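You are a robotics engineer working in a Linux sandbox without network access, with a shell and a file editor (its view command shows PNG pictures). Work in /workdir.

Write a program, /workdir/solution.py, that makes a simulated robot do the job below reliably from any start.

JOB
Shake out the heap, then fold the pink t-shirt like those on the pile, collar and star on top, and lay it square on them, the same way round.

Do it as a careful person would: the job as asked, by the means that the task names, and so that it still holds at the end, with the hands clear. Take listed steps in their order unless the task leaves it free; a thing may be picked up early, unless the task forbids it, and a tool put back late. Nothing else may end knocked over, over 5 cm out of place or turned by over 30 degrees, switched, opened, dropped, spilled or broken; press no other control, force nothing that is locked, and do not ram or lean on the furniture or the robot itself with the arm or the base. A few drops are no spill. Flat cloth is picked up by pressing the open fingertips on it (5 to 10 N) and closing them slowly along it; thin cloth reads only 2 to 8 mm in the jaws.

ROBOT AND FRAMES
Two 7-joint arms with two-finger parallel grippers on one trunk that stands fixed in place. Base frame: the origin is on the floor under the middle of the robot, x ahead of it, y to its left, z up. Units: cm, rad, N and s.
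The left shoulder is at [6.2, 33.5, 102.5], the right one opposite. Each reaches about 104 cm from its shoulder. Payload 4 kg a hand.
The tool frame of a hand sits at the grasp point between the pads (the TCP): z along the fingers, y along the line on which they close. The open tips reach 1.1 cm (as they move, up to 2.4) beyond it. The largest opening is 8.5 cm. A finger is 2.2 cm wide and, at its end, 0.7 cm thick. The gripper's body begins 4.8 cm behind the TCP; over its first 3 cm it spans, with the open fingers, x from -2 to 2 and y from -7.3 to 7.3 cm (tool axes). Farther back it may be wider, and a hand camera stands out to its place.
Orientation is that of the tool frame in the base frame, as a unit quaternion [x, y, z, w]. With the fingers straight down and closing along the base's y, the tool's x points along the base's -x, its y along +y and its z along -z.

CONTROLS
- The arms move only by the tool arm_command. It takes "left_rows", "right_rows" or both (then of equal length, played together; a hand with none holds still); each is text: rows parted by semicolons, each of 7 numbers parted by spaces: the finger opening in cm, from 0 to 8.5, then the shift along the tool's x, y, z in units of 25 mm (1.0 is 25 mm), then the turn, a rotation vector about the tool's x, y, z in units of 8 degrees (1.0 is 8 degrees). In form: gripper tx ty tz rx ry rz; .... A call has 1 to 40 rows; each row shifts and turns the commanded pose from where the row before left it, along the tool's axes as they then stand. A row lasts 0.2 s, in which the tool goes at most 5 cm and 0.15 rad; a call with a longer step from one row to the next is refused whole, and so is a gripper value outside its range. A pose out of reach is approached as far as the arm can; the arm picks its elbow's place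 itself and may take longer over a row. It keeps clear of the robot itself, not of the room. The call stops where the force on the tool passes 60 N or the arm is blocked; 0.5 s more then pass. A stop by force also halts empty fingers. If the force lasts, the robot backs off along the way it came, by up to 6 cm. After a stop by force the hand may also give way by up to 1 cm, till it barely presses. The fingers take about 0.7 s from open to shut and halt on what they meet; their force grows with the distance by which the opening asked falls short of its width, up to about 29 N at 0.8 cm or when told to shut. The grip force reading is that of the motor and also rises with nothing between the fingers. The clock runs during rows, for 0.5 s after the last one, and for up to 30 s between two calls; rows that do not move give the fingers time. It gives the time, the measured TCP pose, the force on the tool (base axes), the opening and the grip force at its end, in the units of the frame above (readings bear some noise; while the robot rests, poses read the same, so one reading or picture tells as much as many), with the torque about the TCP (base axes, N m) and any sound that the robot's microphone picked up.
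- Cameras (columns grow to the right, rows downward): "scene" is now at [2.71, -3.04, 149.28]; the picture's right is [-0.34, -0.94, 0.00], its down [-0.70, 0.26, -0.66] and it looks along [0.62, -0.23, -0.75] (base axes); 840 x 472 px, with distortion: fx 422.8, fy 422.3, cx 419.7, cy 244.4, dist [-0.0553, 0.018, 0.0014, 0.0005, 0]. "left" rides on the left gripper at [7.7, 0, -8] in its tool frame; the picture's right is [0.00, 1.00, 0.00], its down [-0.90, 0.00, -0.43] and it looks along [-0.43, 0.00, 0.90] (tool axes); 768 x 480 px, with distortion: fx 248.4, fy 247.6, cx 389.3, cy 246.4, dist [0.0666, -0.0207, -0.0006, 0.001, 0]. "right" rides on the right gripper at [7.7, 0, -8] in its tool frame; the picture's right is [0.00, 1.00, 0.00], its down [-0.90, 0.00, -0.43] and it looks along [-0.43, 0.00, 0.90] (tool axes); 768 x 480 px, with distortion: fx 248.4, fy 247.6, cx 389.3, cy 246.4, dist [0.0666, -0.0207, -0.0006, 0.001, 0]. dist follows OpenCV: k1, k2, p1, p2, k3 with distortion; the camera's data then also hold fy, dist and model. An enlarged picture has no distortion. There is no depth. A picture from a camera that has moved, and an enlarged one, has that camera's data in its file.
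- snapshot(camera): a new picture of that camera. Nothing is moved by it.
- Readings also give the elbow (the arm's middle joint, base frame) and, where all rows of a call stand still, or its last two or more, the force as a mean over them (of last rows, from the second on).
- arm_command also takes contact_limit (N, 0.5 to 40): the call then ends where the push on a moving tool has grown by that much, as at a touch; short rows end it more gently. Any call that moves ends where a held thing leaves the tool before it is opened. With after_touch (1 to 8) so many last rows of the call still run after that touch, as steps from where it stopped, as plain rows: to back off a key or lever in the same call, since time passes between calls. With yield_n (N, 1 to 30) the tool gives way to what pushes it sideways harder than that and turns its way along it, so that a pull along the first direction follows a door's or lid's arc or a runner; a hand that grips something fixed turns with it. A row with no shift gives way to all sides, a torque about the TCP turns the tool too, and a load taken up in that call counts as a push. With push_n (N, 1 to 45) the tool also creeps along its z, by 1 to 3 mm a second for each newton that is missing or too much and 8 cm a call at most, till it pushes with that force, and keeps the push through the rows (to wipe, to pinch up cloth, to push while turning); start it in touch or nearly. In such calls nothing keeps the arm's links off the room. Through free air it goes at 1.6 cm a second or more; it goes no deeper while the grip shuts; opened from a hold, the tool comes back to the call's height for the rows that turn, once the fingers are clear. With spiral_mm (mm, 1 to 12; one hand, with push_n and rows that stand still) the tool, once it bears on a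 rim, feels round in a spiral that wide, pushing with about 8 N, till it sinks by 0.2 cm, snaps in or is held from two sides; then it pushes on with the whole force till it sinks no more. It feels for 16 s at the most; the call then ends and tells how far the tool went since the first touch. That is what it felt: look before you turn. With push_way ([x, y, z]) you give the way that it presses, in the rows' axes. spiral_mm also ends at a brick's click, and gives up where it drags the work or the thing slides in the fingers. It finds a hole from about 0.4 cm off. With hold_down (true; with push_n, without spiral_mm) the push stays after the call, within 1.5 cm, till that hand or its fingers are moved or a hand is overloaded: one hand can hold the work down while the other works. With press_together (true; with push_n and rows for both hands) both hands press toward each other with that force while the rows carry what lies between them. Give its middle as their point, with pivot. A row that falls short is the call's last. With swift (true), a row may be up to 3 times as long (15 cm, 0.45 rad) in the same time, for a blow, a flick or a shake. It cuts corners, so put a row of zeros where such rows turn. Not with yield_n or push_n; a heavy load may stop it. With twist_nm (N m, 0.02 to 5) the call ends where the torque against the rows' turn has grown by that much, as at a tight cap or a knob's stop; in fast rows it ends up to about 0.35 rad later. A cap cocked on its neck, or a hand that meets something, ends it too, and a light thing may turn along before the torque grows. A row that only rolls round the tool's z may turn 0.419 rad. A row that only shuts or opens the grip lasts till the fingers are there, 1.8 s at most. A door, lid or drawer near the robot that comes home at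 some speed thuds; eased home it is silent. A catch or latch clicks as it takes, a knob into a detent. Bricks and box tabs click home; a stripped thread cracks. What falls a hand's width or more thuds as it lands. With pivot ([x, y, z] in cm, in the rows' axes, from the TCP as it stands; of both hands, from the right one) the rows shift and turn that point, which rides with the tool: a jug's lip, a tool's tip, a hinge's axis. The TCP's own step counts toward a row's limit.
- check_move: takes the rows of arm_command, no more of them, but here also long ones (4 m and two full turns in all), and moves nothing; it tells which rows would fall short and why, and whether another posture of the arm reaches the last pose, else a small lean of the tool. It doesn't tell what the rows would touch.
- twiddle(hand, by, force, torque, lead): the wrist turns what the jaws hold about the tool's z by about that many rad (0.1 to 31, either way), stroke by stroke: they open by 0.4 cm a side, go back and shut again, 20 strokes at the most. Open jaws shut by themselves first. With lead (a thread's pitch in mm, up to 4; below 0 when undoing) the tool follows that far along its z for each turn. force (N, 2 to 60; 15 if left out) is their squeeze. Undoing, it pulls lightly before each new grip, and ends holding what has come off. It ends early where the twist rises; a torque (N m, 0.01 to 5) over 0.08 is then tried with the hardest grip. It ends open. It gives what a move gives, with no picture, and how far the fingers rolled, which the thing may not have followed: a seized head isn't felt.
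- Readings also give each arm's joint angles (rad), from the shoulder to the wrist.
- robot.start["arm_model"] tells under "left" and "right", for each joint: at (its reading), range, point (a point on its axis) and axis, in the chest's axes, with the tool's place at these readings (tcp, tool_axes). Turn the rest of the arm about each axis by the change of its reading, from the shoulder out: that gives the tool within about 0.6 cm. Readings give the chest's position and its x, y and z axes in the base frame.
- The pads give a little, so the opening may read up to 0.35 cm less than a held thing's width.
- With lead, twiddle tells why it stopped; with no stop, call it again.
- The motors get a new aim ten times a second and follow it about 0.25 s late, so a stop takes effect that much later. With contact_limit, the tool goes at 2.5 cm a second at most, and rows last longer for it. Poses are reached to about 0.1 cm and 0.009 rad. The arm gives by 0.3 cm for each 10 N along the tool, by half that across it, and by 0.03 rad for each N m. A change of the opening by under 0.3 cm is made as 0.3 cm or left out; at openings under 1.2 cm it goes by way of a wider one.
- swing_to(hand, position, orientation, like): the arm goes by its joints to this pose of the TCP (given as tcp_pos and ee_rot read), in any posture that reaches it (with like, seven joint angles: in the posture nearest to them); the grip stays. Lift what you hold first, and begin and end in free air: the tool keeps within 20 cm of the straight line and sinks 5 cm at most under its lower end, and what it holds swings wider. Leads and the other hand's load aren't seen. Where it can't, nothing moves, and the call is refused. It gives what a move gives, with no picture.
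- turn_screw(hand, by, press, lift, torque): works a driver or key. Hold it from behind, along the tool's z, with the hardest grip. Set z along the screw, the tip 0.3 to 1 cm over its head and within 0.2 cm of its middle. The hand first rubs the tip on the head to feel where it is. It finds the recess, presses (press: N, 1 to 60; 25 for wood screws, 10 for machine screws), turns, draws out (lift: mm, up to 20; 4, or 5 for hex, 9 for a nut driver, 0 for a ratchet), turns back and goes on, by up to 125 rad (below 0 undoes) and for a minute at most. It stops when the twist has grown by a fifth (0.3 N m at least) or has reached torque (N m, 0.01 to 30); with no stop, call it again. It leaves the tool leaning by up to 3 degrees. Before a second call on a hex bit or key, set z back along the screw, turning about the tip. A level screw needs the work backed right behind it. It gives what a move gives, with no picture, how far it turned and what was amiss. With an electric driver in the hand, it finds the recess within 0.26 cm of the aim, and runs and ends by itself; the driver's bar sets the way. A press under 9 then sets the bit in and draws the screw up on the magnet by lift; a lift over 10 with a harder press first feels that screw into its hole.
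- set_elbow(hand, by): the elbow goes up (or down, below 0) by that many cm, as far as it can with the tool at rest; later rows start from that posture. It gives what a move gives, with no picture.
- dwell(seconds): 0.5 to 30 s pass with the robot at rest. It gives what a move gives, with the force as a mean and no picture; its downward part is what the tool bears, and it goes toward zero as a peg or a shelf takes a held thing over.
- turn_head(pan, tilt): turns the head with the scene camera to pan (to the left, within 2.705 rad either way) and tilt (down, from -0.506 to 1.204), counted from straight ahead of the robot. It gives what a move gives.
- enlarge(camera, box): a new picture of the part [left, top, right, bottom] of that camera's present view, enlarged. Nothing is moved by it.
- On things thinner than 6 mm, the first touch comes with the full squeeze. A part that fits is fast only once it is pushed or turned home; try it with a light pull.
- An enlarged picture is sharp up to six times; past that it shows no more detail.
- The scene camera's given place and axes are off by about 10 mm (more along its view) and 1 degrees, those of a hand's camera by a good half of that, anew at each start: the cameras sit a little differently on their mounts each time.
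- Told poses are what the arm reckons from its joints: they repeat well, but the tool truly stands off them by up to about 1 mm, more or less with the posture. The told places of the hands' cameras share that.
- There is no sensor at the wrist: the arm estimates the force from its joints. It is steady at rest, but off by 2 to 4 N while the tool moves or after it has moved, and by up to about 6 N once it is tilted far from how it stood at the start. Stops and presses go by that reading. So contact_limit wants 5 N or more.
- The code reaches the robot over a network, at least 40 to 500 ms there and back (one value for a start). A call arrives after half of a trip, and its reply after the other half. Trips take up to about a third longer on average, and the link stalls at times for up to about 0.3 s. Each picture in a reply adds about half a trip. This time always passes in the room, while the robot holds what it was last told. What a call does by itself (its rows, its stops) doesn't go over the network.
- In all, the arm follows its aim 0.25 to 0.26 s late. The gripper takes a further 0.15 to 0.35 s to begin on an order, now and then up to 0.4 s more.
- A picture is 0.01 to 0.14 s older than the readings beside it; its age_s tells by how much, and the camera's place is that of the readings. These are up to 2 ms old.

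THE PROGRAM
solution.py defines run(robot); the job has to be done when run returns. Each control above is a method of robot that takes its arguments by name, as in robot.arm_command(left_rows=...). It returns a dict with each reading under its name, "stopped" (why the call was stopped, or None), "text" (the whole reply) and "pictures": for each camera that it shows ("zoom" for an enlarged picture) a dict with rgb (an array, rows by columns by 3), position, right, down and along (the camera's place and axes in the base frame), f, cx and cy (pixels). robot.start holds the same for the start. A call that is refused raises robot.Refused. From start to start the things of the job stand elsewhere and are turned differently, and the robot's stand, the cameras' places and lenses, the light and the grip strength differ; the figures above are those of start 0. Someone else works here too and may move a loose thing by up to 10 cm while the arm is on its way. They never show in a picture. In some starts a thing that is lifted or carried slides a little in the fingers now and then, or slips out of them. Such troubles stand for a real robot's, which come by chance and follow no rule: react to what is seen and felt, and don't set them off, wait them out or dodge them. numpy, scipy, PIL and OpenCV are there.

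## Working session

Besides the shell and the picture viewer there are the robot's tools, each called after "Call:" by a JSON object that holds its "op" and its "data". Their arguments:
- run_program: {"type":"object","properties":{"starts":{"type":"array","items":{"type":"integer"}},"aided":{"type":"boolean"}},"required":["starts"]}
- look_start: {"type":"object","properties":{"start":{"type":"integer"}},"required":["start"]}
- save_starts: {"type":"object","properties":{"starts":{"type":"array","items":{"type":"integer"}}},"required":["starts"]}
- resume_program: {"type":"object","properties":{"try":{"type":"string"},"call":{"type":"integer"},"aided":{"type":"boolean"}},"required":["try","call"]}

Start 0 reads:
time_s: 0.0
left_tcp_pos: [54.33, 0.77, 109.5]
left_ee_rot: [0.0, 1.0, 0.0, 0.0]
left_contact_force: [0.0, 0.0, 0.0]
left_ft_torque: [0.0, 0.0, 0.0]
left_finger_gap: 8.52
left_gripper_force: 0.0
left_joint angles: [0.482, 0.723, -0.316, 0.67, 0.209, 1.768, 2.461]
left_elbow: [30.82, 20.68, 134.22]
right_tcp_pos: [45.08, -43.53, 107.62]
right_ee_rot: [-0.002, 1.0, 0.0, 0.001]
right_contact_force: [0.0, 0.0, 0.0]
right_ft_torque: [0.0, 0.0, 0.0]
right_finger_gap: 8.52
right_gripper_force: 0.1
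right_joint angles: [0.473, 0.305, 1.012, 1.527, -0.26, 1.452, -2.588]
right_elbow: [18.1, -27.8, 142.4]
chest position: [-0.01, 0.0, 102.47]
chest axes: [[1.0, 0.0, 0.0], [0.0, 1.0, 0.0], [0.0, 0.0, 1.0]]
head pan, tilt: [-0.351, 0.845]
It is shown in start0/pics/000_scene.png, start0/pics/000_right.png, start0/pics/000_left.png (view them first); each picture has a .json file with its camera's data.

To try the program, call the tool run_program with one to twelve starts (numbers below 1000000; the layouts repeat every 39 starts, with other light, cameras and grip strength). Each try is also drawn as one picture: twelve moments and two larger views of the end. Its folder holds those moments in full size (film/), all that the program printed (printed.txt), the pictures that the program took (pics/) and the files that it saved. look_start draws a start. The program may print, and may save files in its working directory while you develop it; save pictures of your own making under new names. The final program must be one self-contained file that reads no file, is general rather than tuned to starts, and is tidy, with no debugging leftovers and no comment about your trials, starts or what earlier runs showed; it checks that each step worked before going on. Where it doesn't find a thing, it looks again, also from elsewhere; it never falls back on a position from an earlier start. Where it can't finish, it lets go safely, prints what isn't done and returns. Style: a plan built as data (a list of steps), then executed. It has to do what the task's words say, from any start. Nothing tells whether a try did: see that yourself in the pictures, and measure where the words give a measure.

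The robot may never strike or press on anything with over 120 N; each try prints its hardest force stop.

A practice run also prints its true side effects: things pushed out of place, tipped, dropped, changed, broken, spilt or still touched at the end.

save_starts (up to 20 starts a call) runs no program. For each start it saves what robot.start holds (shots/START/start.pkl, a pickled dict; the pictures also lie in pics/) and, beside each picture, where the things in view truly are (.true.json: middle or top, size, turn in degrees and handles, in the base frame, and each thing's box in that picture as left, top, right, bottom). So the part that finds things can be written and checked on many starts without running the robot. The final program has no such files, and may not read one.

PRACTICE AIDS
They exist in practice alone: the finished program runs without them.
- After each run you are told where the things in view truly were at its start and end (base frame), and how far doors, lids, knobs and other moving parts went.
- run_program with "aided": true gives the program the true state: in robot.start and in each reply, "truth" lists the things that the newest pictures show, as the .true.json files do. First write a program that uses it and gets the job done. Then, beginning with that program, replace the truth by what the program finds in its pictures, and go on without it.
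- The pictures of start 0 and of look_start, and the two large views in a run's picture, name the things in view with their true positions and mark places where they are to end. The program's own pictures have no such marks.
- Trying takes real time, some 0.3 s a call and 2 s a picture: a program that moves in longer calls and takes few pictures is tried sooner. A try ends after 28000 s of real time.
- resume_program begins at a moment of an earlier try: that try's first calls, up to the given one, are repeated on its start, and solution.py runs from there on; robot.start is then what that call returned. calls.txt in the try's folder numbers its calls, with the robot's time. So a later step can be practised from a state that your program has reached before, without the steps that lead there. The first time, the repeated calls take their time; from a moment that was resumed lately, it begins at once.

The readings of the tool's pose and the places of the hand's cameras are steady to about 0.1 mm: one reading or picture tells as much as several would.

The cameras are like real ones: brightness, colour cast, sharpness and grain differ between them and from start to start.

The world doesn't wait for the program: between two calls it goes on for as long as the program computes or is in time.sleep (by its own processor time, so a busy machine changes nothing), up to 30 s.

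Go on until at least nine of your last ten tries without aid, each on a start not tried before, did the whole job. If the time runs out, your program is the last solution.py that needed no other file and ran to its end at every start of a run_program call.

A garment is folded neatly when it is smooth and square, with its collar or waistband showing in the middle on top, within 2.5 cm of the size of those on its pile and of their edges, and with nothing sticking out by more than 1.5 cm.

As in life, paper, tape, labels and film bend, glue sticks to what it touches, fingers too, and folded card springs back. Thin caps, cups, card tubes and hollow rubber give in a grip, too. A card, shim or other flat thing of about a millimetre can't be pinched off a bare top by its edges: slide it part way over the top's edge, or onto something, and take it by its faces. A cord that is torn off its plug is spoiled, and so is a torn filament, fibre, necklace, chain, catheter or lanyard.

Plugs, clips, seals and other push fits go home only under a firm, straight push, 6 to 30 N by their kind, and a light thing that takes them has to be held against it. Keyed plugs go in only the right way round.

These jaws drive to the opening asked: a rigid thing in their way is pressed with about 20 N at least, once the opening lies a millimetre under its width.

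```bash
cd /workdir; ls -laR . | head -50; cat start0/pics/*.json; nproc; free -g; python3 --version; pip list 2>/dev/null
```

```text
.:
total 16
drwxr-xr-x  4 agent agent 4096 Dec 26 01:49 .
drwxr-xr-x 22 root  root  4096 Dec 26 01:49 ..
drwxr-xr-x  2 agent agent 4096 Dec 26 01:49 pics
drwxr-xr-x  3 agent agent 4096 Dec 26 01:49 start0

./pics:
total 8
drwxr-xr-x 2 agent agent 4096 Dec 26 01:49 .
drwxr-xr-x 4 agent agent 4096 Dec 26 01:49 ..

./start0:
total 12
drwxr-xr-x 3 agent agent 4096 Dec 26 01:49 .
drwxr-xr-x 4 agent agent 4096 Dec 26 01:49 ..
drwxr-xr-x 2 agent agent 4096 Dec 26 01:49 pics

./start0/pics:
total 1416
drwxr-xr-x 2 agent agent   4096 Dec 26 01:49 .
drwxr-xr-x 3 agent agent   4096 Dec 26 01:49 ..
-rw-r--r-- 1 agent agent    269 Jan  1  1970 000_left.json
-rw-r--r-- 1 agent agent 464773 Jan  1  1970 000_left.png
-rw-r--r-- 1 agent agent    270 Jan  1  1970 000_right.json
-rw-r--r-- 1 agent agent 443751 Jan  1  1970 000_right.png
-rw-r--r-- 1 agent agent    273 Jan  1  1970 000_scene.json
-rw-r--r-- 1 agent agent 513649 Jan  1  1970 000_scene.png
{"position": [46.63, 0.75, 117.44], "right": [-0.0007, 1.0, 0.0013], "down": [0.9031, 0.0001, 0.4294], "along": [0.4294, 0.0015, -0.9031], "f": 248.4, "cx": 389.3, "cy": 246.4, "fy": 247.6, "dist": [0.0666, -0.0207, -0.0006, 0.001, 0], "model": "radial", "age_s": 0.09}{"position": [37.43, -43.57, 115.76], "right": [-0.0037, 1.0, 0.0012], "down": [0.9025, 0.0028, 0.4308], "along": [0.4308, 0.0027, -0.9025], "f": 248.4, "cx": 389.3, "cy": 246.4, "fy": 247.6, "dist": [0.0666, -0.0207, -0.0006, 0.001, 0], "model": "radial", "age_s": 0.1}{"position": [2.71, -3.04, 149.28], "right": [-0.3431, -0.9393, 0.0], "down": [-0.7025, 0.2566, -0.6638], "along": [0.6235, -0.2277, -0.7479], "f": 422.8, "cx": 419.7, "cy": 244.4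, "fy": 422.3, "dist": [-0.0553, 0.018, 0.0014, 0.0005, 0], "model": "radial", "age_s": 0.074}2
               total        used        free      shared  buff/cache   available
Mem:               3           0           3           0           0           3
Swap:              0           0           0
Python 3.13.15
```

View /workdir/start0/pics/000_scene.png

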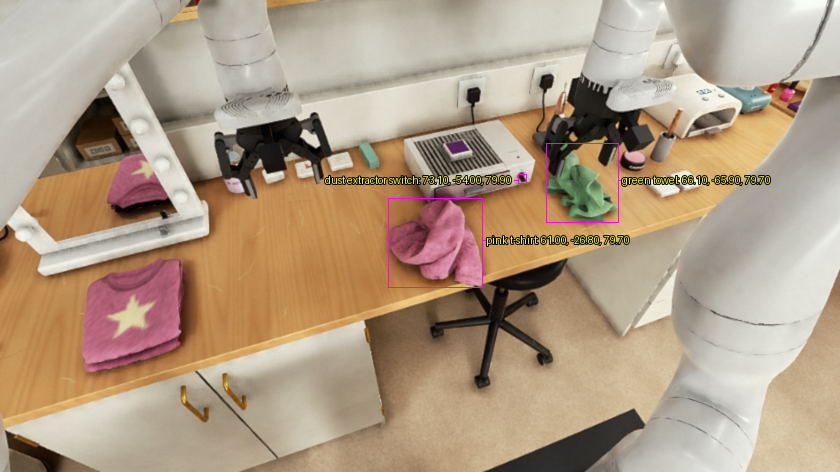

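View /workdir/start0/pics/000_right.png

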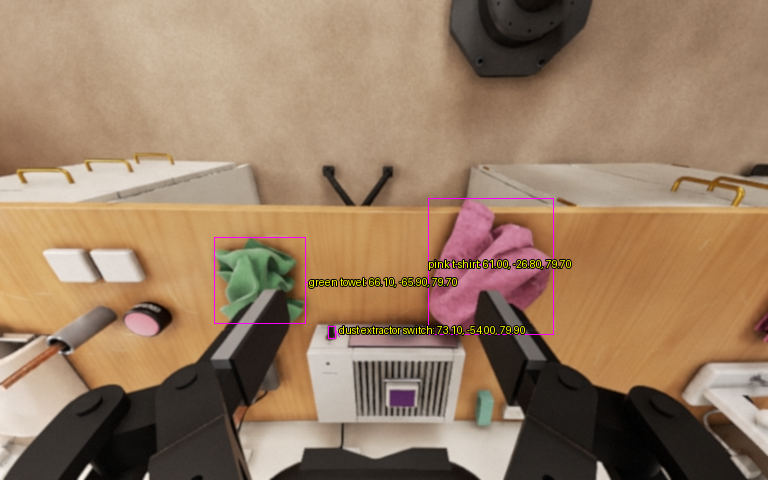

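View /workdir/start0/pics/000_left.png

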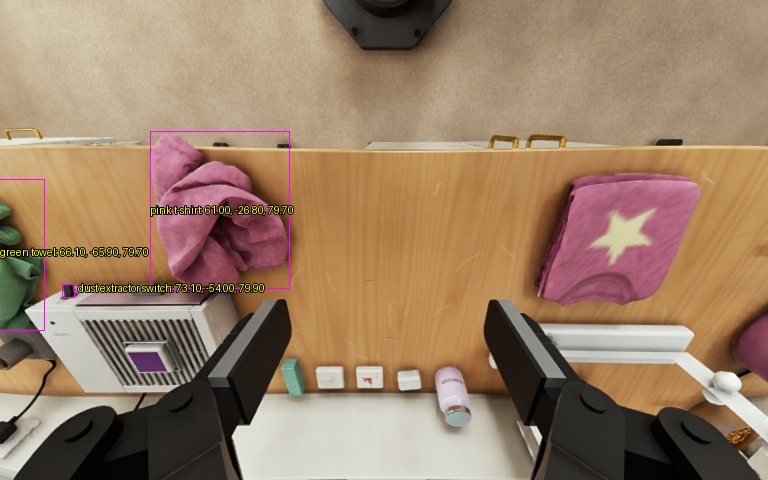

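Call:
{"op": "save_starts", "data": {"starts": [0,1,2,3,4,5,6,7,8,9,10,11,12,13,14,15,16,17,18,19]}}

```text
shots/0: start.pkl, pics/000_scene.true.json, pics/000_right.true.json, pics/000_left.true.json
shots/1: start.pkl, pics/000_scene.true.json, pics/000_right.true.json, pics/000_left.true.json
shots/2: start.pkl, pics/000_scene.true.json, pics/000_right.true.json, pics/000_left.true.json
shots/3: start.pkl, pics/000_scene.true.json, pics/000_right.true.json, pics/000_left.true.json
shots/4: start.pkl, pics/000_scene.true.json, pics/000_right.true.json, pics/000_left.true.json
shots/5: start.pkl, pics/000_scene.true.json, pics/000_right.true.json, pics/000_left.true.json
shots/6: start.pkl, pics/000_scene.true.json, pics/000_right.true.json, pics/000_left.true.json
shots/7: start.pkl, pics/000_scene.true.json, pics/000_right.true.json, pics/000_left.true.json
shots/8: start.pkl, pics/000_scene.true.json, pics/000_right.true.json, pics/000_left.true.json
shots/9: start.pkl, pics/000_scene.true.json, pics/000_right.true.json, pics/000_left.true.json
shots/10: start.pkl, pics/000_scene.true.json, pics/000_right.true.json, pics/000_left.true.json
shots/11: start.pkl, pics/000_scene.true.json, pics/000_right.true.json, pics/000_left.true.json
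shots/12: start.pkl, pics/000_scene.true.json, pics/000_right.true.json, pics/000_left.true.json
shots/13: start.pkl, pics/000_scene.true.json, pics/000_right.true.json, pics/000_left.true.json
shots/14: start.pkl, pics/000_scene.true.json, pics/000_right.true.json, pics/000_left.true.json
shots/15: start.pkl, pics/000_scene.true.json, pics/000_right.true.json, pics/000_left.true.json
shots/16: start.pkl, pics/000_scene.true.json, pics/000_right.true.json, pics/000_left.true.json
shots/17: start.pkl, pics/000_scene.true.json, pics/000_right.true.json, pics/000_left.true.json
shots/18: start.pkl, pics/000_scene.true.json, pics/000_right.true.json, pics/000_left.true.json
shots/19: start.pkl, pics/000_scene.true.json, pics/000_right.true.json, pics/000_left.true.json
```

Call:
{"op": "save_starts", "data": {"starts": [20,21,22,23,24,25,26,27,28,29,30,31,32,33,34,35,36,37,38,39]}}

```text
shots/20: start.pkl, pics/000_scene.true.json, pics/000_right.true.json, pics/000_left.true.json
shots/21: start.pkl, pics/000_scene.true.json, pics/000_right.true.json, pics/000_left.true.json
shots/22: start.pkl, pics/000_scene.true.json, pics/000_right.true.json, pics/000_left.true.json
shots/23: start.pkl, pics/000_scene.true.json, pics/000_right.true.json, pics/000_left.true.json
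shots/24: start.pkl, pics/000_scene.true.json, pics/000_right.true.json, pics/000_left.true.json
shots/25: start.pkl, pics/000_scene.true.json, pics/000_right.true.json, pics/000_left.true.json
shots/26: start.pkl, pics/000_scene.true.json, pics/000_right.true.json, pics/000_left.true.json
shots/27: start.pkl, pics/000_scene.true.json, pics/000_right.true.json, pics/000_left.true.json
shots/28: start.pkl, pics/000_scene.true.json, pics/000_right.true.json, pics/000_left.true.json
shots/29: start.pkl, pics/000_scene.true.json, pics/000_right.true.json, pics/000_left.true.json
shots/30: start.pkl, pics/000_scene.true.json, pics/000_right.true.json, pics/000_left.true.json
shots/31: start.pkl, pics/000_scene.true.json, pics/000_right.true.json, pics/000_left.true.json
shots/32: start.pkl, pics/000_scene.true.json, pics/000_right.true.json, pics/000_left.true.json
shots/33: start.pkl, pics/000_scene.true.json, pics/000_right.true.json, pics/000_left.true.json
shots/34: start.pkl, pics/000_scene.true.json, pics/000_right.true.json, pics/000_left.true.json
shots/35: start.pkl, pics/000_scene.true.json, pics/000_right.true.json, pics/000_left.true.json
shots/36: start.pkl, pics/000_scene.true.json, pics/000_right.true.json, pics/000_left.true.json
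shots/37: start.pkl, pics/000_scene.true.json, pics/000_right.true.json, pics/000_left.true.json
shots/38: start.pkl, pics/000_scene.true.json, pics/000_right.true.json, pics/000_left.true.json
shots/39: start.pkl, pics/000_scene.true.json, pics/000_right.true.json, pics/000_left.true.json
```

```bash
cd /workdir; mkdir -p dev view; cat > dev/montage.py <<'E'
import sys, cv2, numpy as np
def montage(ims, cols, w, out, labels=None):
    t=[]
    for i,im in enumerate(ims):
        if isinstance(im,str): im=cv2.imread(im)
        h=int(im.shape[0]*w/im.shape[1]); im=cv2.resize(im,(w,h),interpolation=cv2.INTER_AREA)
        if labels: cv2.putText(im,str(labels[i]),(4,16),0,0.55,(0,0,0),3); cv2.putText(im,str(labels[i]),(4,16),0,0.55,(0,255,255),1)
        t.append(im)
    H=max(i.shape[0] for i in t)
    t=[np.pad(i,((0,H-i.shape[0]),(0,0),(0,0))) for i in t]
    while len(t)%cols: t.append(np.zeros_like(t[0]))
    cv2.imwrite(out,np.vstack([np.hstack(t[i:i+cols]) for i in range(0,len(t),cols)]))
if __name__=='__main__':
    out,cols,w=sys.argv[1],int(sys.argv[2]),int(sys.argv[3])
    fs=sys.argv[4:]
    montage(fs,cols,w,out,[f[-26:-4] for f in fs])
E
python3 -c "
import sys; sys.path.insert(0,'dev')
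from montage import *
montage([f'shots/{i}/pics/000_scene.png' for i in range(1,13)],3,640,'view/a.png',list(range(1,13)))
"
```

```text
(no output)
```

View /workdir/view/a.png

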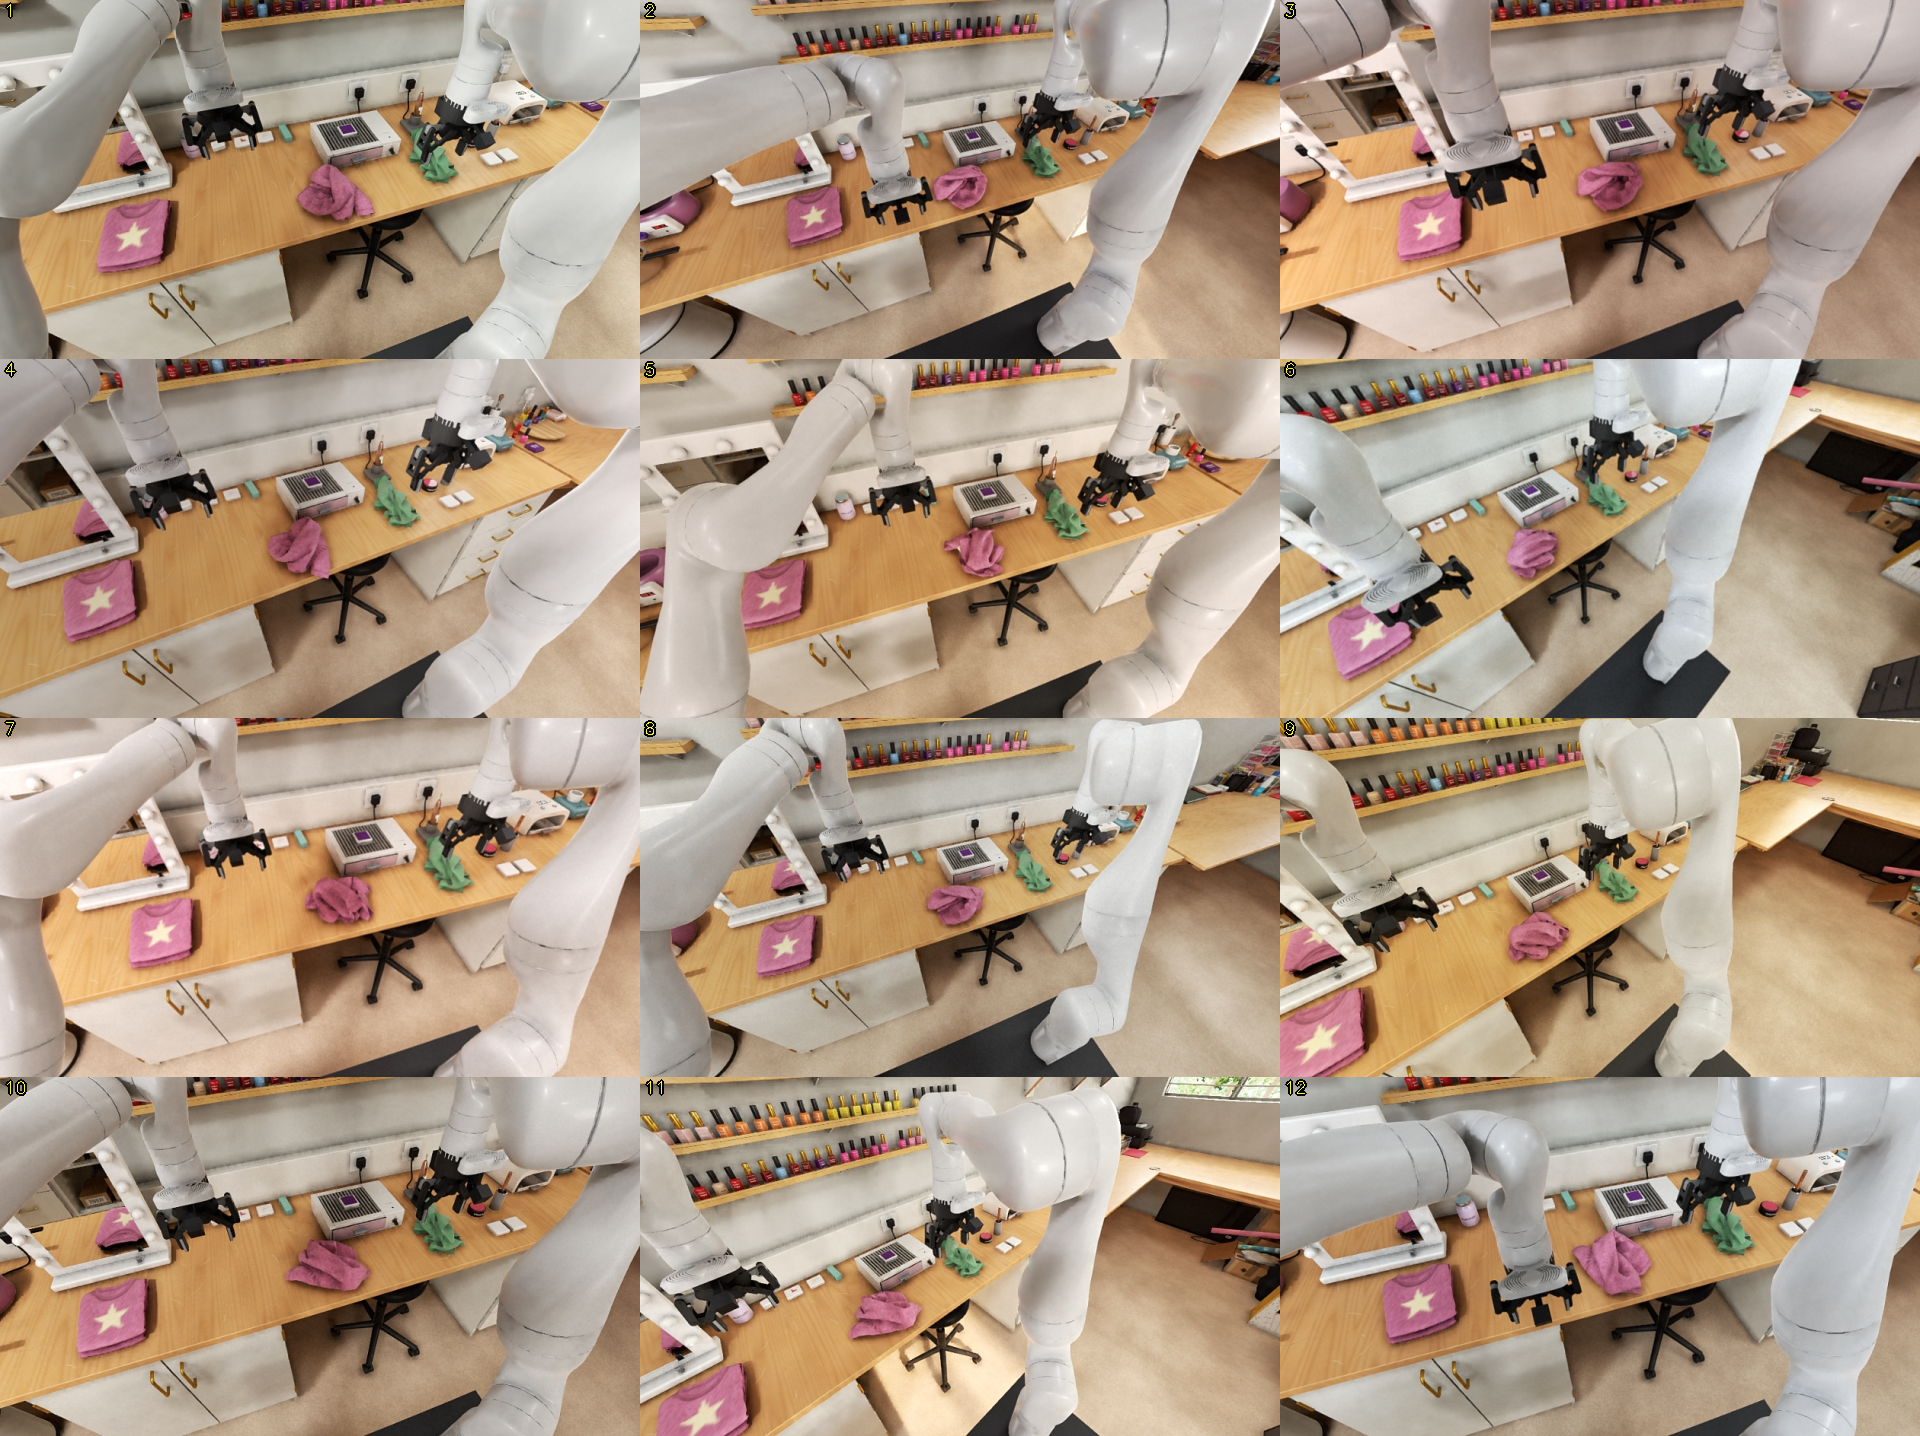

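```bash
cd /workdir; python3 -c "
import json,pickle
for i in range(40):
    d=pickle.load(open(f'shots/{i}/start.pkl','rb'))
    T={}
    for c in ['scene','left','right']:
        for t in json.load(open(f'shots/{i}/pics/000_{c}.true.json'))['things']: T[t['name']]=t
    p=T['pink t-shirt']
    print(i,d['left_tcp_pos'],d['right_tcp_pos'],d['chest position'],p['centre'],p['top_z'],p['lies_open'],T.get('dust extractor switch',{}).get('centre'),[k for k in T if k not in('pink t-shirt','dust extractor switch','green towel')], round(d['pictures']['scene']['f']),round(d['pictures']['left']['f']),round(d['pictures']['right']['f']))
"
cat > dev/geo.py <<'E'
import numpy as np, cv2, json
def load(path):
    p=json.load(open(path[:-4]+'.json')); p={k:(np.array(v) if isinstance(v,list) else v) for k,v in p.items()}
    p['rgb']=cv2.imread(path)[:,:,::-1].copy(); return p
def project(p,P):
    P=np.asarray(P,float); d=P-p['position']
    z=d@p['along']; zz=np.where(z>1e-3,z,1e-3); x=d@p['right']/zz; y=d@p['down']/zz
    k=p.get('dist')
    r2=x*x+y*y
    bad=(z<=1e-3)|(r2>3.6)
    if k is not None:
        s=1+k[0]*r2+k[1]*r2*r2+k[4]*r2**3
        x,y=x*s+2*k[2]*x*y+k[3]*(r2+2*x*x), y*s+k[2]*(r2+2*y*y)+2*k[3]*x*y
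    u=p['cx']+p['f']*x; v=p['cy']+p.get('fy',p['f'])*y
    return np.stack([np.where(bad,-1e4,u),np.where(bad,-1e4,v)],-1)
def topview(p,z,x0=35,x1=105,y0=-80,y1=70,s=10,grid=True):
    X,Y=np.meshgrid(x1-np.arange(int((x1-x0)*s))/s, y1-np.arange(int((y1-y0)*s))/s, indexing='ij')
    uv=project(p,np.stack([X,Y,np.full_like(X,z)],-1)).astype(np.float32)
    im=cv2.remap(p['rgb'],uv[...,0],uv[...,1],cv2.INTER_CUBIC)[:,:,::-1].copy()
    if grid:
        for x in range(int(np.ceil(x0/10)*10),int(x1)+1,10):
            for y in range(int(np.ceil(y0/10)*10),int(y1)+1,10):
                cv2.drawMarker(im,(int((y1-y)*s),int((x1-x)*s)),(255,0,0),0,7)
            cv2.putText(im,str(x),(0,int((x1-x)*s)+5),0,0.5,(255,0,0),1)
        for y in range(int(np.ceil(y0/10)*10),int(y1)+1,10): cv2.putText(im,str(y),(int((y1-y)*s)-10,12),0,0.5,(255,0,0),1)
    return im
E
python3 -c "
import sys; sys.path.insert(0,'dev')
from geo import *
cv2.imwrite('view/a.png',np.vstack([topview(load(f'shots/0/pics/000_{c}.png'),76.8) for c in ['left','scene']]))
"
```

```text
0 [54.33, 0.77, 109.5] [45.08, -43.53, 107.62] [-0.01, 0.0, 102.47] [61.0, -26.8, 79.7] 84.6 0.24 [73.1, -54.0, 79.9] [] 423 248 248
1 [54.37, -0.26, 110.47] [42.7, -45.88, 105.88] [0.0, 0.01, 102.49] [61.3, -27.5, 79.7] 84.6 0.24 [73.1, -54.0, 79.9] [] 395 248 248
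2 [37.54, -2.35, 103.2] [45.09, -43.61, 108.91] [0.01, 0.0, 102.48] [63.6, -27.9, 79.7] 84.6 0.24 [73.1, -54.0, 79.9] [] 313 248 248
3 [37.52, 2.8, 111.65] [43.4, -45.26, 111.02] [0.01, 0.02, 102.49] [63.3, -28.1, 79.7] 84.6 0.24 [73.1, -54.0, 79.9] [] 368 248 248
4 [54.32, 1.56, 108.11] [39.38, -49.21, 111.92] [0.01, -0.02, 102.48] [61.0, -26.7, 79.7] 84.6 0.24 None ['folded pink t-shirt'] 376 248 248
5 [54.09, -5.31, 107.39] [41.21, -51.06, 107.92] [0.01, -0.01, 102.5] [61.9, -27.3, 79.8] 84.3 0.21 [73.1, -54.0, 79.9] [] 363 248 248
6 [37.59, 1.76, 105.56] [42.01, -44.27, 112.87] [-0.01, 0.01, 102.49] [61.6, -26.2, 79.8] 84.3 0.2 None ['folded pink t-shirt'] 326 248 248
7 [57.63, 1.71, 103.11] [46.71, -49.85, 105.3] [-0.01, -0.01, 102.49] [62.4, -25.5, 79.8] 84.3 0.2 [73.1, -54.0, 79.9] ['folded pink t-shirt', 'worn gel swatch', 'dust extractor drawer', 'dust filter'] 389 248 248
8 [54.31, 1.89, 110.09] [46.35, -59.24, 106.32] [-0.0, 0.01, 102.48] [62.9, -28.2, 79.7] 84.6 0.24 [73.1, -54.0, 79.9] ['blank swatch'] 314 248 248
9 [54.2, 4.21, 108.2] [46.29, -42.25, 108.4] [-0.01, 0.0, 102.48] [62.0, -25.7, 79.8] 84.3 0.2 [73.1, -54.0, 79.9] ['folded pink t-shirt', 'worn gel swatch'] 340 248 248
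10 [54.14, 4.49, 107.51] [44.58, -44.12, 108.51] [0.0, 0.02, 102.48] [63.0, -24.8, 79.7] 84.6 0.24 [73.1, -54.0, 79.9] ['folded pink t-shirt'] 402 248 248
11 [54.19, 4.17, 111.28] [42.45, -40.68, 111.6] [-0.0, 0.0, 102.5] [62.9, -24.8, 79.7] 84.6 0.24 None ['folded pink t-shirt'] 334 248 248
12 [37.53, -2.83, 100.61] [47.44, -40.98, 105.56] [-0.01, 0.0, 102.51] [64.0, -25.5, 79.7] 84.6 0.24 [73.1, -54.0, 79.9] ['worn gel swatch', 'dust extractor drawer', 'dust filter'] 417 248 248
13 [37.63, 0.98, 111.31] [40.3, -36.44, 111.26] [-0.01, 0.0, 102.47] [61.8, -26.0, 79.8] 84.3 0.2 None [] 326 248 248
14 [54.31, -1.33, 109.2] [43.52, -45.17, 107.15] [0.0, 0.01, 102.47] [62.1, -25.6, 79.8] 84.3 0.2 [73.1, -54.0, 79.9] [] 311 248 248
15 [54.35, 1.25, 107.03] [48.75, -59.19, 103.3] [0.0, 0.01, 102.47] [64.3, -26.0, 79.7] 84.6 0.24 [73.1, -54.0, 79.9] ['folded pink t-shirt', 'blank swatch', 'nail drill switch', 'gel pot', 'nail drill', 'worn gel swatch', 'dust extractor drawer', 'dust extractor', 'dust filter'] 336 248 248
16 [37.59, -2.21, 105.79] [49.76, -43.97, 108.48] [0.01, -0.0, 102.48] [62.1, -27.5, 79.8] 84.3 0.2 [73.1, -54.0, 79.9] ['worn gel swatch', 'dust extractor drawer', 'dust filter'] 392 248 248
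17 [54.22, 3.93, 108.73] [46.51, -42.05, 106.11] [0.01, 0.0, 102.49] [62.9, -25.4, 79.8] 84.3 0.2 [73.1, -54.0, 79.9] ['folded pink t-shirt', 'worn gel swatch', 'dust extractor drawer', 'dust filter'] 331 248 248
18 [54.17, -4.84, 106.19] [45.54, -50.53, 103.42] [-0.01, -0.01, 102.47] [64.4, -26.6, 79.7] 84.6 0.24 [73.1, -54.0, 79.9] ['worn gel swatch', 'dust extractor drawer', 'dust filter'] 377 248 248
19 [54.23, -3.76, 108.92] [46.22, -40.91, 113.3] [-0.01, 0.0, 102.47] [62.0, -27.4, 79.8] 84.3 0.2 [73.1, -54.0, 79.9] [] 381 248 248
20 [54.28, -2.73, 108.01] [48.35, -46.95, 103.48] [0.0, 0.01, 102.47] [63.3, -25.6, 79.8] 84.3 0.21 [73.1, -54.0, 79.9] ['worn gel swatch', 'dust extractor drawer', 'dust filter', 'dust extractor'] 332 248 248
21 [37.58, -0.86, 103.13] [43.96, -44.64, 109.73] [0.01, 0.0, 102.49] [62.3, -28.2, 79.7] 84.6 0.24 [73.1, -54.0, 79.9] [] 409 248 248
22 [37.6, -0.33, 102.59] [40.21, -36.56, 109.41] [0.02, 0.01, 102.49] [62.7, -24.8, 79.7] 84.6 0.24 None [] 364 248 248
23 [54.32, 2.66, 107.42] [44.85, -43.98, 104.43] [0.01, 0.02, 102.49] [61.4, -27.6, 79.7] 84.6 0.24 [73.1, -54.0, 79.9] ['worn gel swatch', 'dust extractor drawer', 'folded pink t-shirt', 'dust filter'] 318 248 248
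24 [37.54, -2.62, 103.64] [40.82, -35.91, 111.43] [-0.01, 0.02, 102.48] [62.8, -28.2, 79.7] 84.6 0.25 None [] 378 248 248
25 [54.21, -3.81, 109.64] [40.62, -52.27, 113.61] [0.0, 0.02, 102.48] [61.3, -27.5, 79.7] 84.6 0.24 None [] 372 248 248
26 [37.68, -0.35, 103.74] [50.19, -48.67, 105.64] [0.0, 0.0, 102.49] [61.9, -28.0, 79.7] 84.6 0.24 [73.1, -54.0, 79.9] ['worn gel swatch', 'dust extractor drawer', 'dust filter', 'dust extractor'] 374 248 248
27 [37.62, -1.05, 111.66] [45.03, -43.58, 108.89] [-0.0, -0.01, 102.46] [63.6, -25.1, 79.7] 84.6 0.24 [73.1, -54.0, 79.9] [] 350 248 248
28 [54.01, 5.83, 113.26] [46.59, -39.58, 107.74] [0.01, 0.01, 102.48] [62.8, -25.4, 79.8] 84.3 0.21 [73.1, -54.0, 79.9] ['worn gel swatch', 'folded pink t-shirt'] 361 248 248
29 [54.24, -3.39, 108.86] [46.93, -57.37, 105.53] [0.01, -0.0, 102.47] [62.9, -27.6, 79.8] 84.3 0.2 [73.1, -54.0, 79.9] ['blank swatch', 'nail drill switch'] 328 248 248
30 [37.55, 2.26, 111.08] [45.16, -55.99, 106.52] [0.01, 0.01, 102.48] [61.3, -27.6, 79.7] 84.6 0.24 [73.1, -54.0, 79.9] [] 416 248 248
31 [54.25, -3.16, 107.59] [42.21, -40.34, 112.61] [0.0, 0.01, 102.48] [62.4, -25.5, 79.8] 84.3 0.2 None [] 310 248 248
32 [37.63, -0.66, 100.78] [50.04, -42.88, 103.85] [0.0, 0.01, 102.48] [61.9, -25.8, 79.8] 84.3 0.2 [73.1, -54.0, 79.9] ['worn gel swatch', 'dust extractor drawer', 'dust filter', 'dust extractor'] 380 248 248
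33 [37.5, 2.87, 105.43] [41.79, -44.11, 104.75] [-0.0, -0.0, 102.48] [63.1, -25.5, 79.8] 84.3 0.2 [73.1, -54.0, 79.9] [] 349 248 248
34 [54.31, 2.96, 106.24] [45.42, -43.28, 105.03] [0.01, 0.01, 102.48] [62.9, -27.6, 79.8] 84.3 0.2 [73.1, -54.0, 79.9] ['folded pink t-shirt', 'worn gel swatch', 'dust extractor drawer', 'dust filter'] 311 248 248
35 [54.18, 5.02, 110.08] [47.43, -41.09, 103.75] [0.0, 0.01, 102.47] [63.1, -25.5, 79.8] 84.3 0.2 [73.1, -54.0, 79.9] ['folded pink t-shirt', 'worn gel swatch', 'dust extractor drawer', 'dust filter', 'dust extractor'] 366 248 248
36 [54.36, 0.32, 110.36] [45.62, -43.01, 103.79] [-0.0, -0.01, 102.47] [63.7, -27.0, 79.8] 84.3 0.2 [73.1, -54.0, 79.9] ['worn gel swatch', 'dust extractor drawer', 'dust filter'] 373 248 248
37 [37.65, -0.65, 102.91] [41.54, -46.96, 111.33] [0.01, -0.0, 102.48] [61.0, -26.9, 79.7] 84.6 0.24 None [] 420 248 248
38 [54.41, 0.53, 109.23] [39.81, -48.39, 113.58] [0.0, 0.01, 102.48] [61.0, -26.1, 79.7] 84.6 0.25 None ['folded pink t-shirt'] 311 248 248
39 [37.55, -1.23, 110.38] [48.52, -60.62, 102.72] [-0.01, -0.01, 102.46] [61.0, -26.8, 79.7] 84.6 0.24 [73.1, -54.0, 79.9] ['blank swatch', 'nail drill switch', 'gel pot', 'nail drill', 'worn gel swatch', 'dust extractor'] 349 248 248
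```

View /workdir/view/a.png

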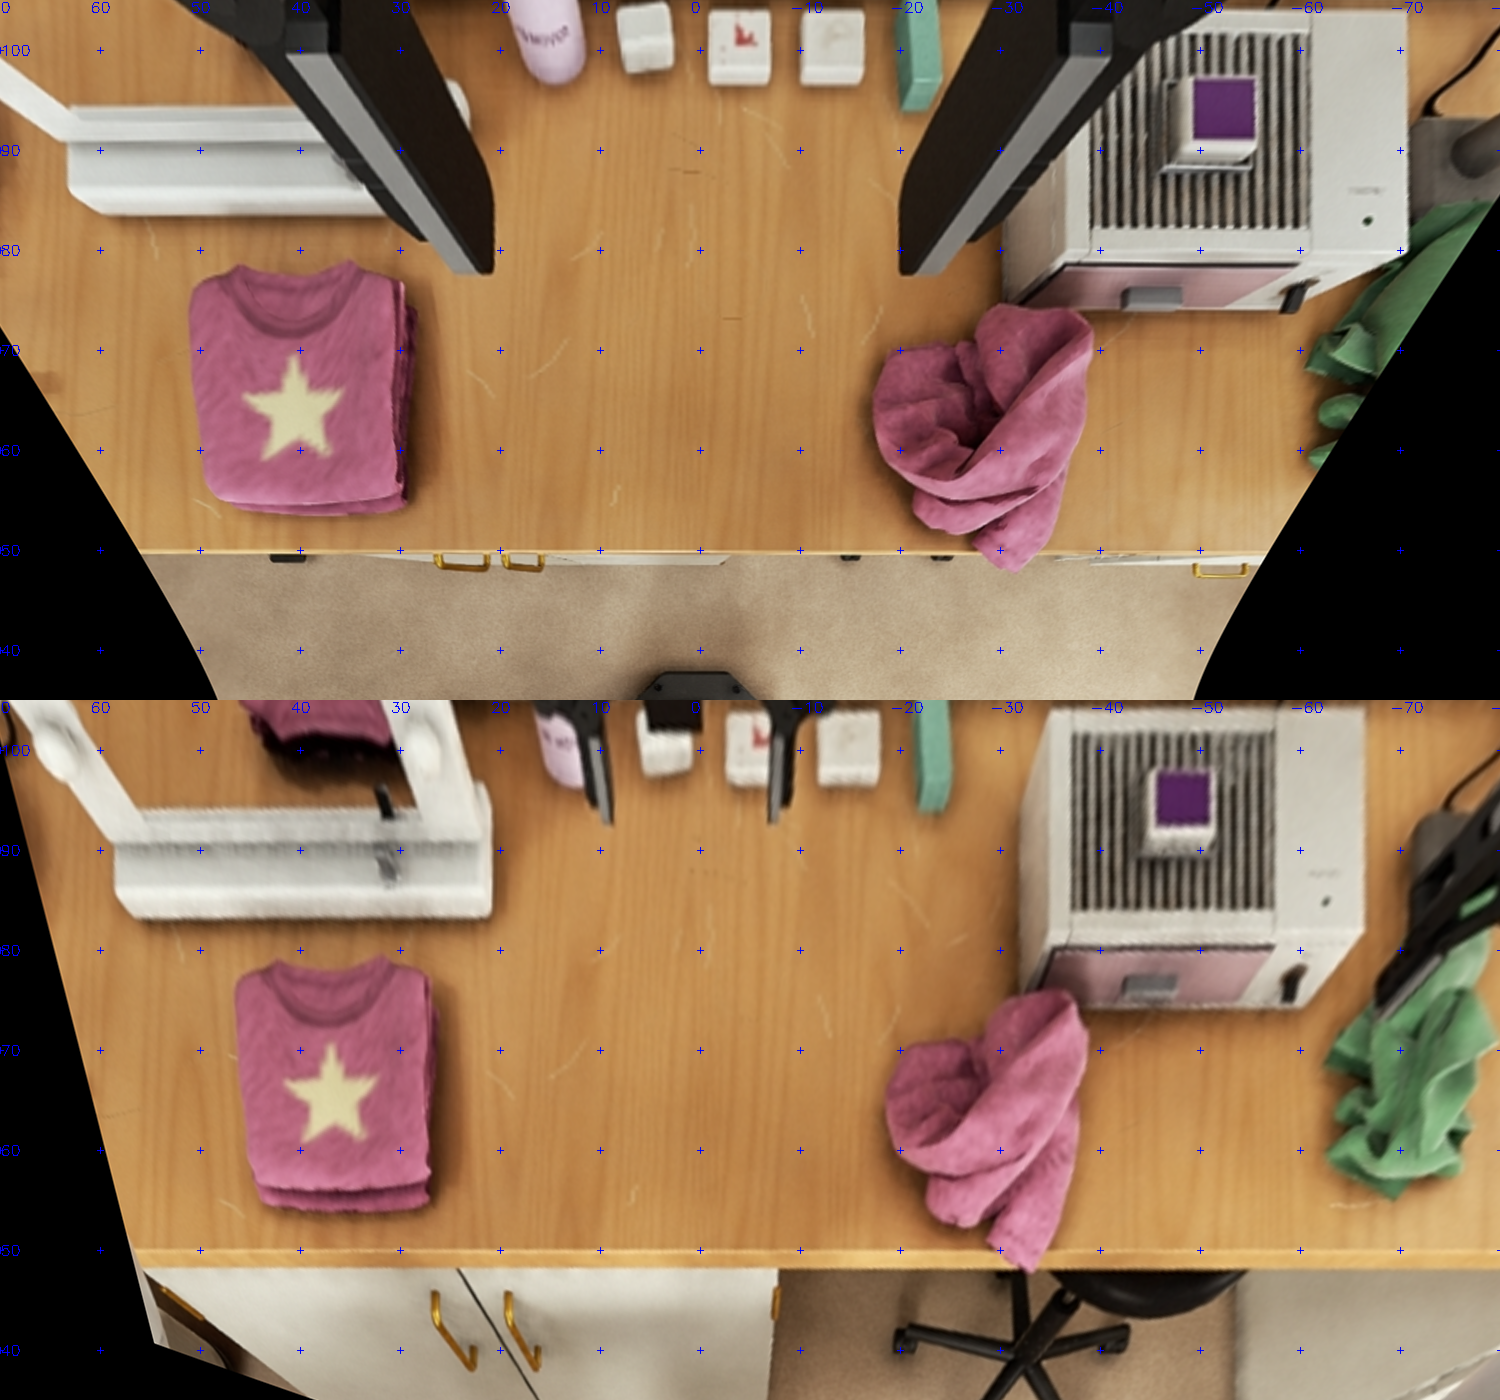

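```bash
cd /workdir; python3 -c "
import json,pickle
for i in range(40):
    T={}
    for c in ['scene','left','right']:
        for t in json.load(open(f'shots/{i}/pics/000_{c}.true.json'))['things']: T[t['name']]=t
    if 'folded pink t-shirt' in T: print(i,T['folded pink t-shirt'])
    if i==15:
        for k,v in T.items(): print('   ',v)
"
python3 -c "
import sys; sys.path.insert(0,'dev')
from geo import *
from montage import *
montage([topview(load(f'shots/{i}/pics/000_left.png'),80,40,85,-50,55,6,False) for i in range(0,40)],4,480,'view/a.png',list(range(40)))
"
```

```text
4 {'name': 'folded pink t-shirt', 'centre': [68.2, 32.4, 80.1], 'size': [18.9, 22.9, 2.1], 'yaw': -86.0, 'tilt': 0, 'foot_top_z': [79.1, 81.2], 'box': [725, 271, 824, 361]}
6 {'name': 'folded pink t-shirt', 'centre': [66.4, 24.9, 80.1], 'size': [18.9, 22.9, 2.1], 'yaw': -89.0, 'tilt': 0, 'foot_top_z': [79.1, 81.2], 'box': [681, 251, 824, 346]}
7 {'name': 'folded pink t-shirt', 'centre': [66.3, 30.1, 78.0], 'size': [18.9, 22.9, 2.1], 'yaw': -91.0, 'tilt': 0, 'foot_top_z': [76.8, 79.2], 'box': [770, 264, 824, 338]}
9 {'name': 'folded pink t-shirt', 'centre': [67.7, 35.7, 80.1], 'size': [18.9, 22.9, 2.1], 'yaw': -90.0, 'tilt': 0, 'foot_top_z': [79.1, 81.2], 'box': [746, 250, 824, 351]}
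10 {'name': 'folded pink t-shirt', 'centre': [66.9, 37.9, 80.1], 'size': [18.9, 22.9, 2.1], 'yaw': -87.0, 'tilt': 0, 'foot_top_z': [79.1, 81.2], 'box': [772, 272, 823, 353]}
11 {'name': 'folded pink t-shirt', 'centre': [66.7, 27.3, 78.0], 'size': [18.9, 22.9, 2.1], 'yaw': -95.0, 'tilt': 0, 'foot_top_z': [76.8, 79.2], 'box': [667, 249, 813, 336]}
15 {'name': 'folded pink t-shirt', 'centre': [67.5, 25.5, 78.0], 'size': [18.9, 22.9, 2.1], 'yaw': -86.0, 'tilt': 0, 'foot_top_z': [76.8, 79.2], 'box': [802, 318, 822, 350]}
    {'name': 'pink t-shirt', 'centre': [64.3, -26.0, 79.7], 'corners': [[69.0, -34.6, 80.7], [76.5, -19.7, 77.3], [55.0, -18.9, 77.8], [56.9, -35.6, 77.7]], 'top_z': 84.6, 'own_corners': [[65.0, -25.2, 77.1], [59.4, -26.9, 77.1], [55.5, -27.9, 77.2], [73.1, -23.5, 77.1]], 'lies_open': 0.24, 'neck': [54.2, -22.4, 77.3], 'box': [528, 208, 687, 354]}
    {'name': 'green towel', 'centre': [66.1, -66.0, 79.7], 'corners': [[81.6, -70.0, 80.5], [81.4, -66.7, 80.5], [56.5, -62.0, 80.6], [57.1, -71.8, 77.8]], 'top_z': 84.7, 'own_corners': [[68.4, -59.3, 77.3], [55.0, -66.3, 77.3], [56.0, -64.8, 81.3], [81.4, -66.7, 80.5]], 'lies_open': 0.23, 'box': [301, 236, 388, 381]}
    {'name': 'dust extractor switch', 'centre': [73.1, -54.0, 79.9], 'handles': [[72.6, -54.0, 79.8]], 'moves': 'turns', 'axis': [0.0, 1.0, 0.0], 'pivot': [74.2, -54.0, 80.3], 'now': -18.0, 'shut_open': [-18.0, 18.0], 'box': [413, 333, 422, 347]}
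    {'name': 'folded pink t-shirt', 'centre': [67.5, 25.5, 78.0], 'size': [18.9, 22.9, 2.1], 'yaw': -86.0, 'tilt': 0, 'foot_top_z': [76.8, 79.2], 'box': [802, 318, 822, 350]}
    {'name': 'blank swatch', 'centre': [60.2, -88.5, 77.7], 'size': [6.0, 6.0, 1.4], 'yaw': -90.0, 'tilt': 0, 'foot_top_z': [77.0, 78.4], 'box': [168, 248, 224, 285]}
    {'name': 'nail drill switch', 'centre': [85.4, -71.5, 87.0], 'handles': [[85.2, -71.5, 87.0]], 'moves': 'slides', 'axis': [0.0, 0.0, 1.0], 'now': -0.0, 'shut_open': [0.0, 1.2], 'box': [306, 424, 316, 436]}
    {'name': 'gel pot', 'centre': [71.2, -87.5, 78.4], 'size': [6.4, 6.4, 2.8], 'yaw': -90.0, 'tilt': 0, 'foot_top_z': [77.0, 79.8], 'box': [195, 306, 245, 345]}
    {'name': 'nail drill', 'centre': [87.0, -71.5, 87.8], 'size': [2.6, 2.5, 16.7], 'yaw': -90.0, 'tilt': 0, 'foot_top_z': [79.5, 96.2], 'box': [297, 407, 326, 467]}
    {'name': 'worn gel swatch', 'centre': [84.2, -40.5, 84.7], 'size': [6.0, 6.0, 1.4], 'yaw': -90.0, 'tilt': 0, 'foot_top_z': [84.0, 85.4], 'box': [477, 397, 511, 427]}
    {'name': 'dust extractor drawer', 'centre': [81.1, -40.5, 78.9], 'handles': [[72.7, -40.5, 80.4]], 'moves': 'slides', 'axis': [-1.0, 0.0, 0.0], 'now': -0.0, 'shut_open': [0.0, 16.0], 'box': [437, 334, 568, 417]}
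    {'name': 'dust extractor', 'centre': [84.2, -43.5, 80.7], 'size': [28.0, 20.0, 7.5], 'yaw': -90.0, 'tilt': 0, 'foot_top_z': [77.0, 84.5], 'box': [395, 332, 581, 444]}
    {'name': 'dust filter', 'centre': [82.2, -40.5, 79.8], 'size': [12.0, 9.0, 3.4], 'yaw': -90.0, 'tilt': 0, 'foot_top_z': [78.1, 81.5], 'box': [451, 357, 491, 402]}
17 {'name': 'folded pink t-shirt', 'centre': [65.6, 28.2, 78.0], 'size': [18.9, 22.9, 2.1], 'yaw': -91.0, 'tilt': 0, 'foot_top_z': [76.8, 79.2], 'box': [723, 240, 824, 343]}
23 {'name': 'folded pink t-shirt', 'centre': [67.1, 35.9, 80.1], 'size': [18.9, 22.9, 2.1], 'yaw': -97.0, 'tilt': 0, 'foot_top_z': [79.1, 81.2], 'box': [762, 291, 823, 372]}
28 {'name': 'folded pink t-shirt', 'centre': [67.3, 32.0, 80.1], 'size': [18.9, 22.9, 2.1], 'yaw': -79.0, 'tilt': 0, 'foot_top_z': [79.1, 81.2], 'box': [730, 246, 824, 354]}
34 {'name': 'folded pink t-shirt', 'centre': [67.0, 33.7, 78.0], 'size': [18.9, 22.9, 2.1], 'yaw': -84.0, 'tilt': 0, 'foot_top_z': [76.8, 79.2], 'box': [758, 259, 824, 356]}
35 {'name': 'folded pink t-shirt', 'centre': [67.8, 27.2, 78.0], 'size': [18.9, 22.9, 2.1], 'yaw': -86.0, 'tilt': 0, 'foot_top_z': [76.8, 79.2], 'box': [733, 247, 824, 356]}
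38 {'name': 'folded pink t-shirt', 'centre': [66.1, 25.7, 78.0], 'size': [18.9, 22.9, 2.1], 'yaw': -97.0, 'tilt': 0, 'foot_top_z': [76.8, 79.2], 'box': [686, 253, 824, 335]}
```

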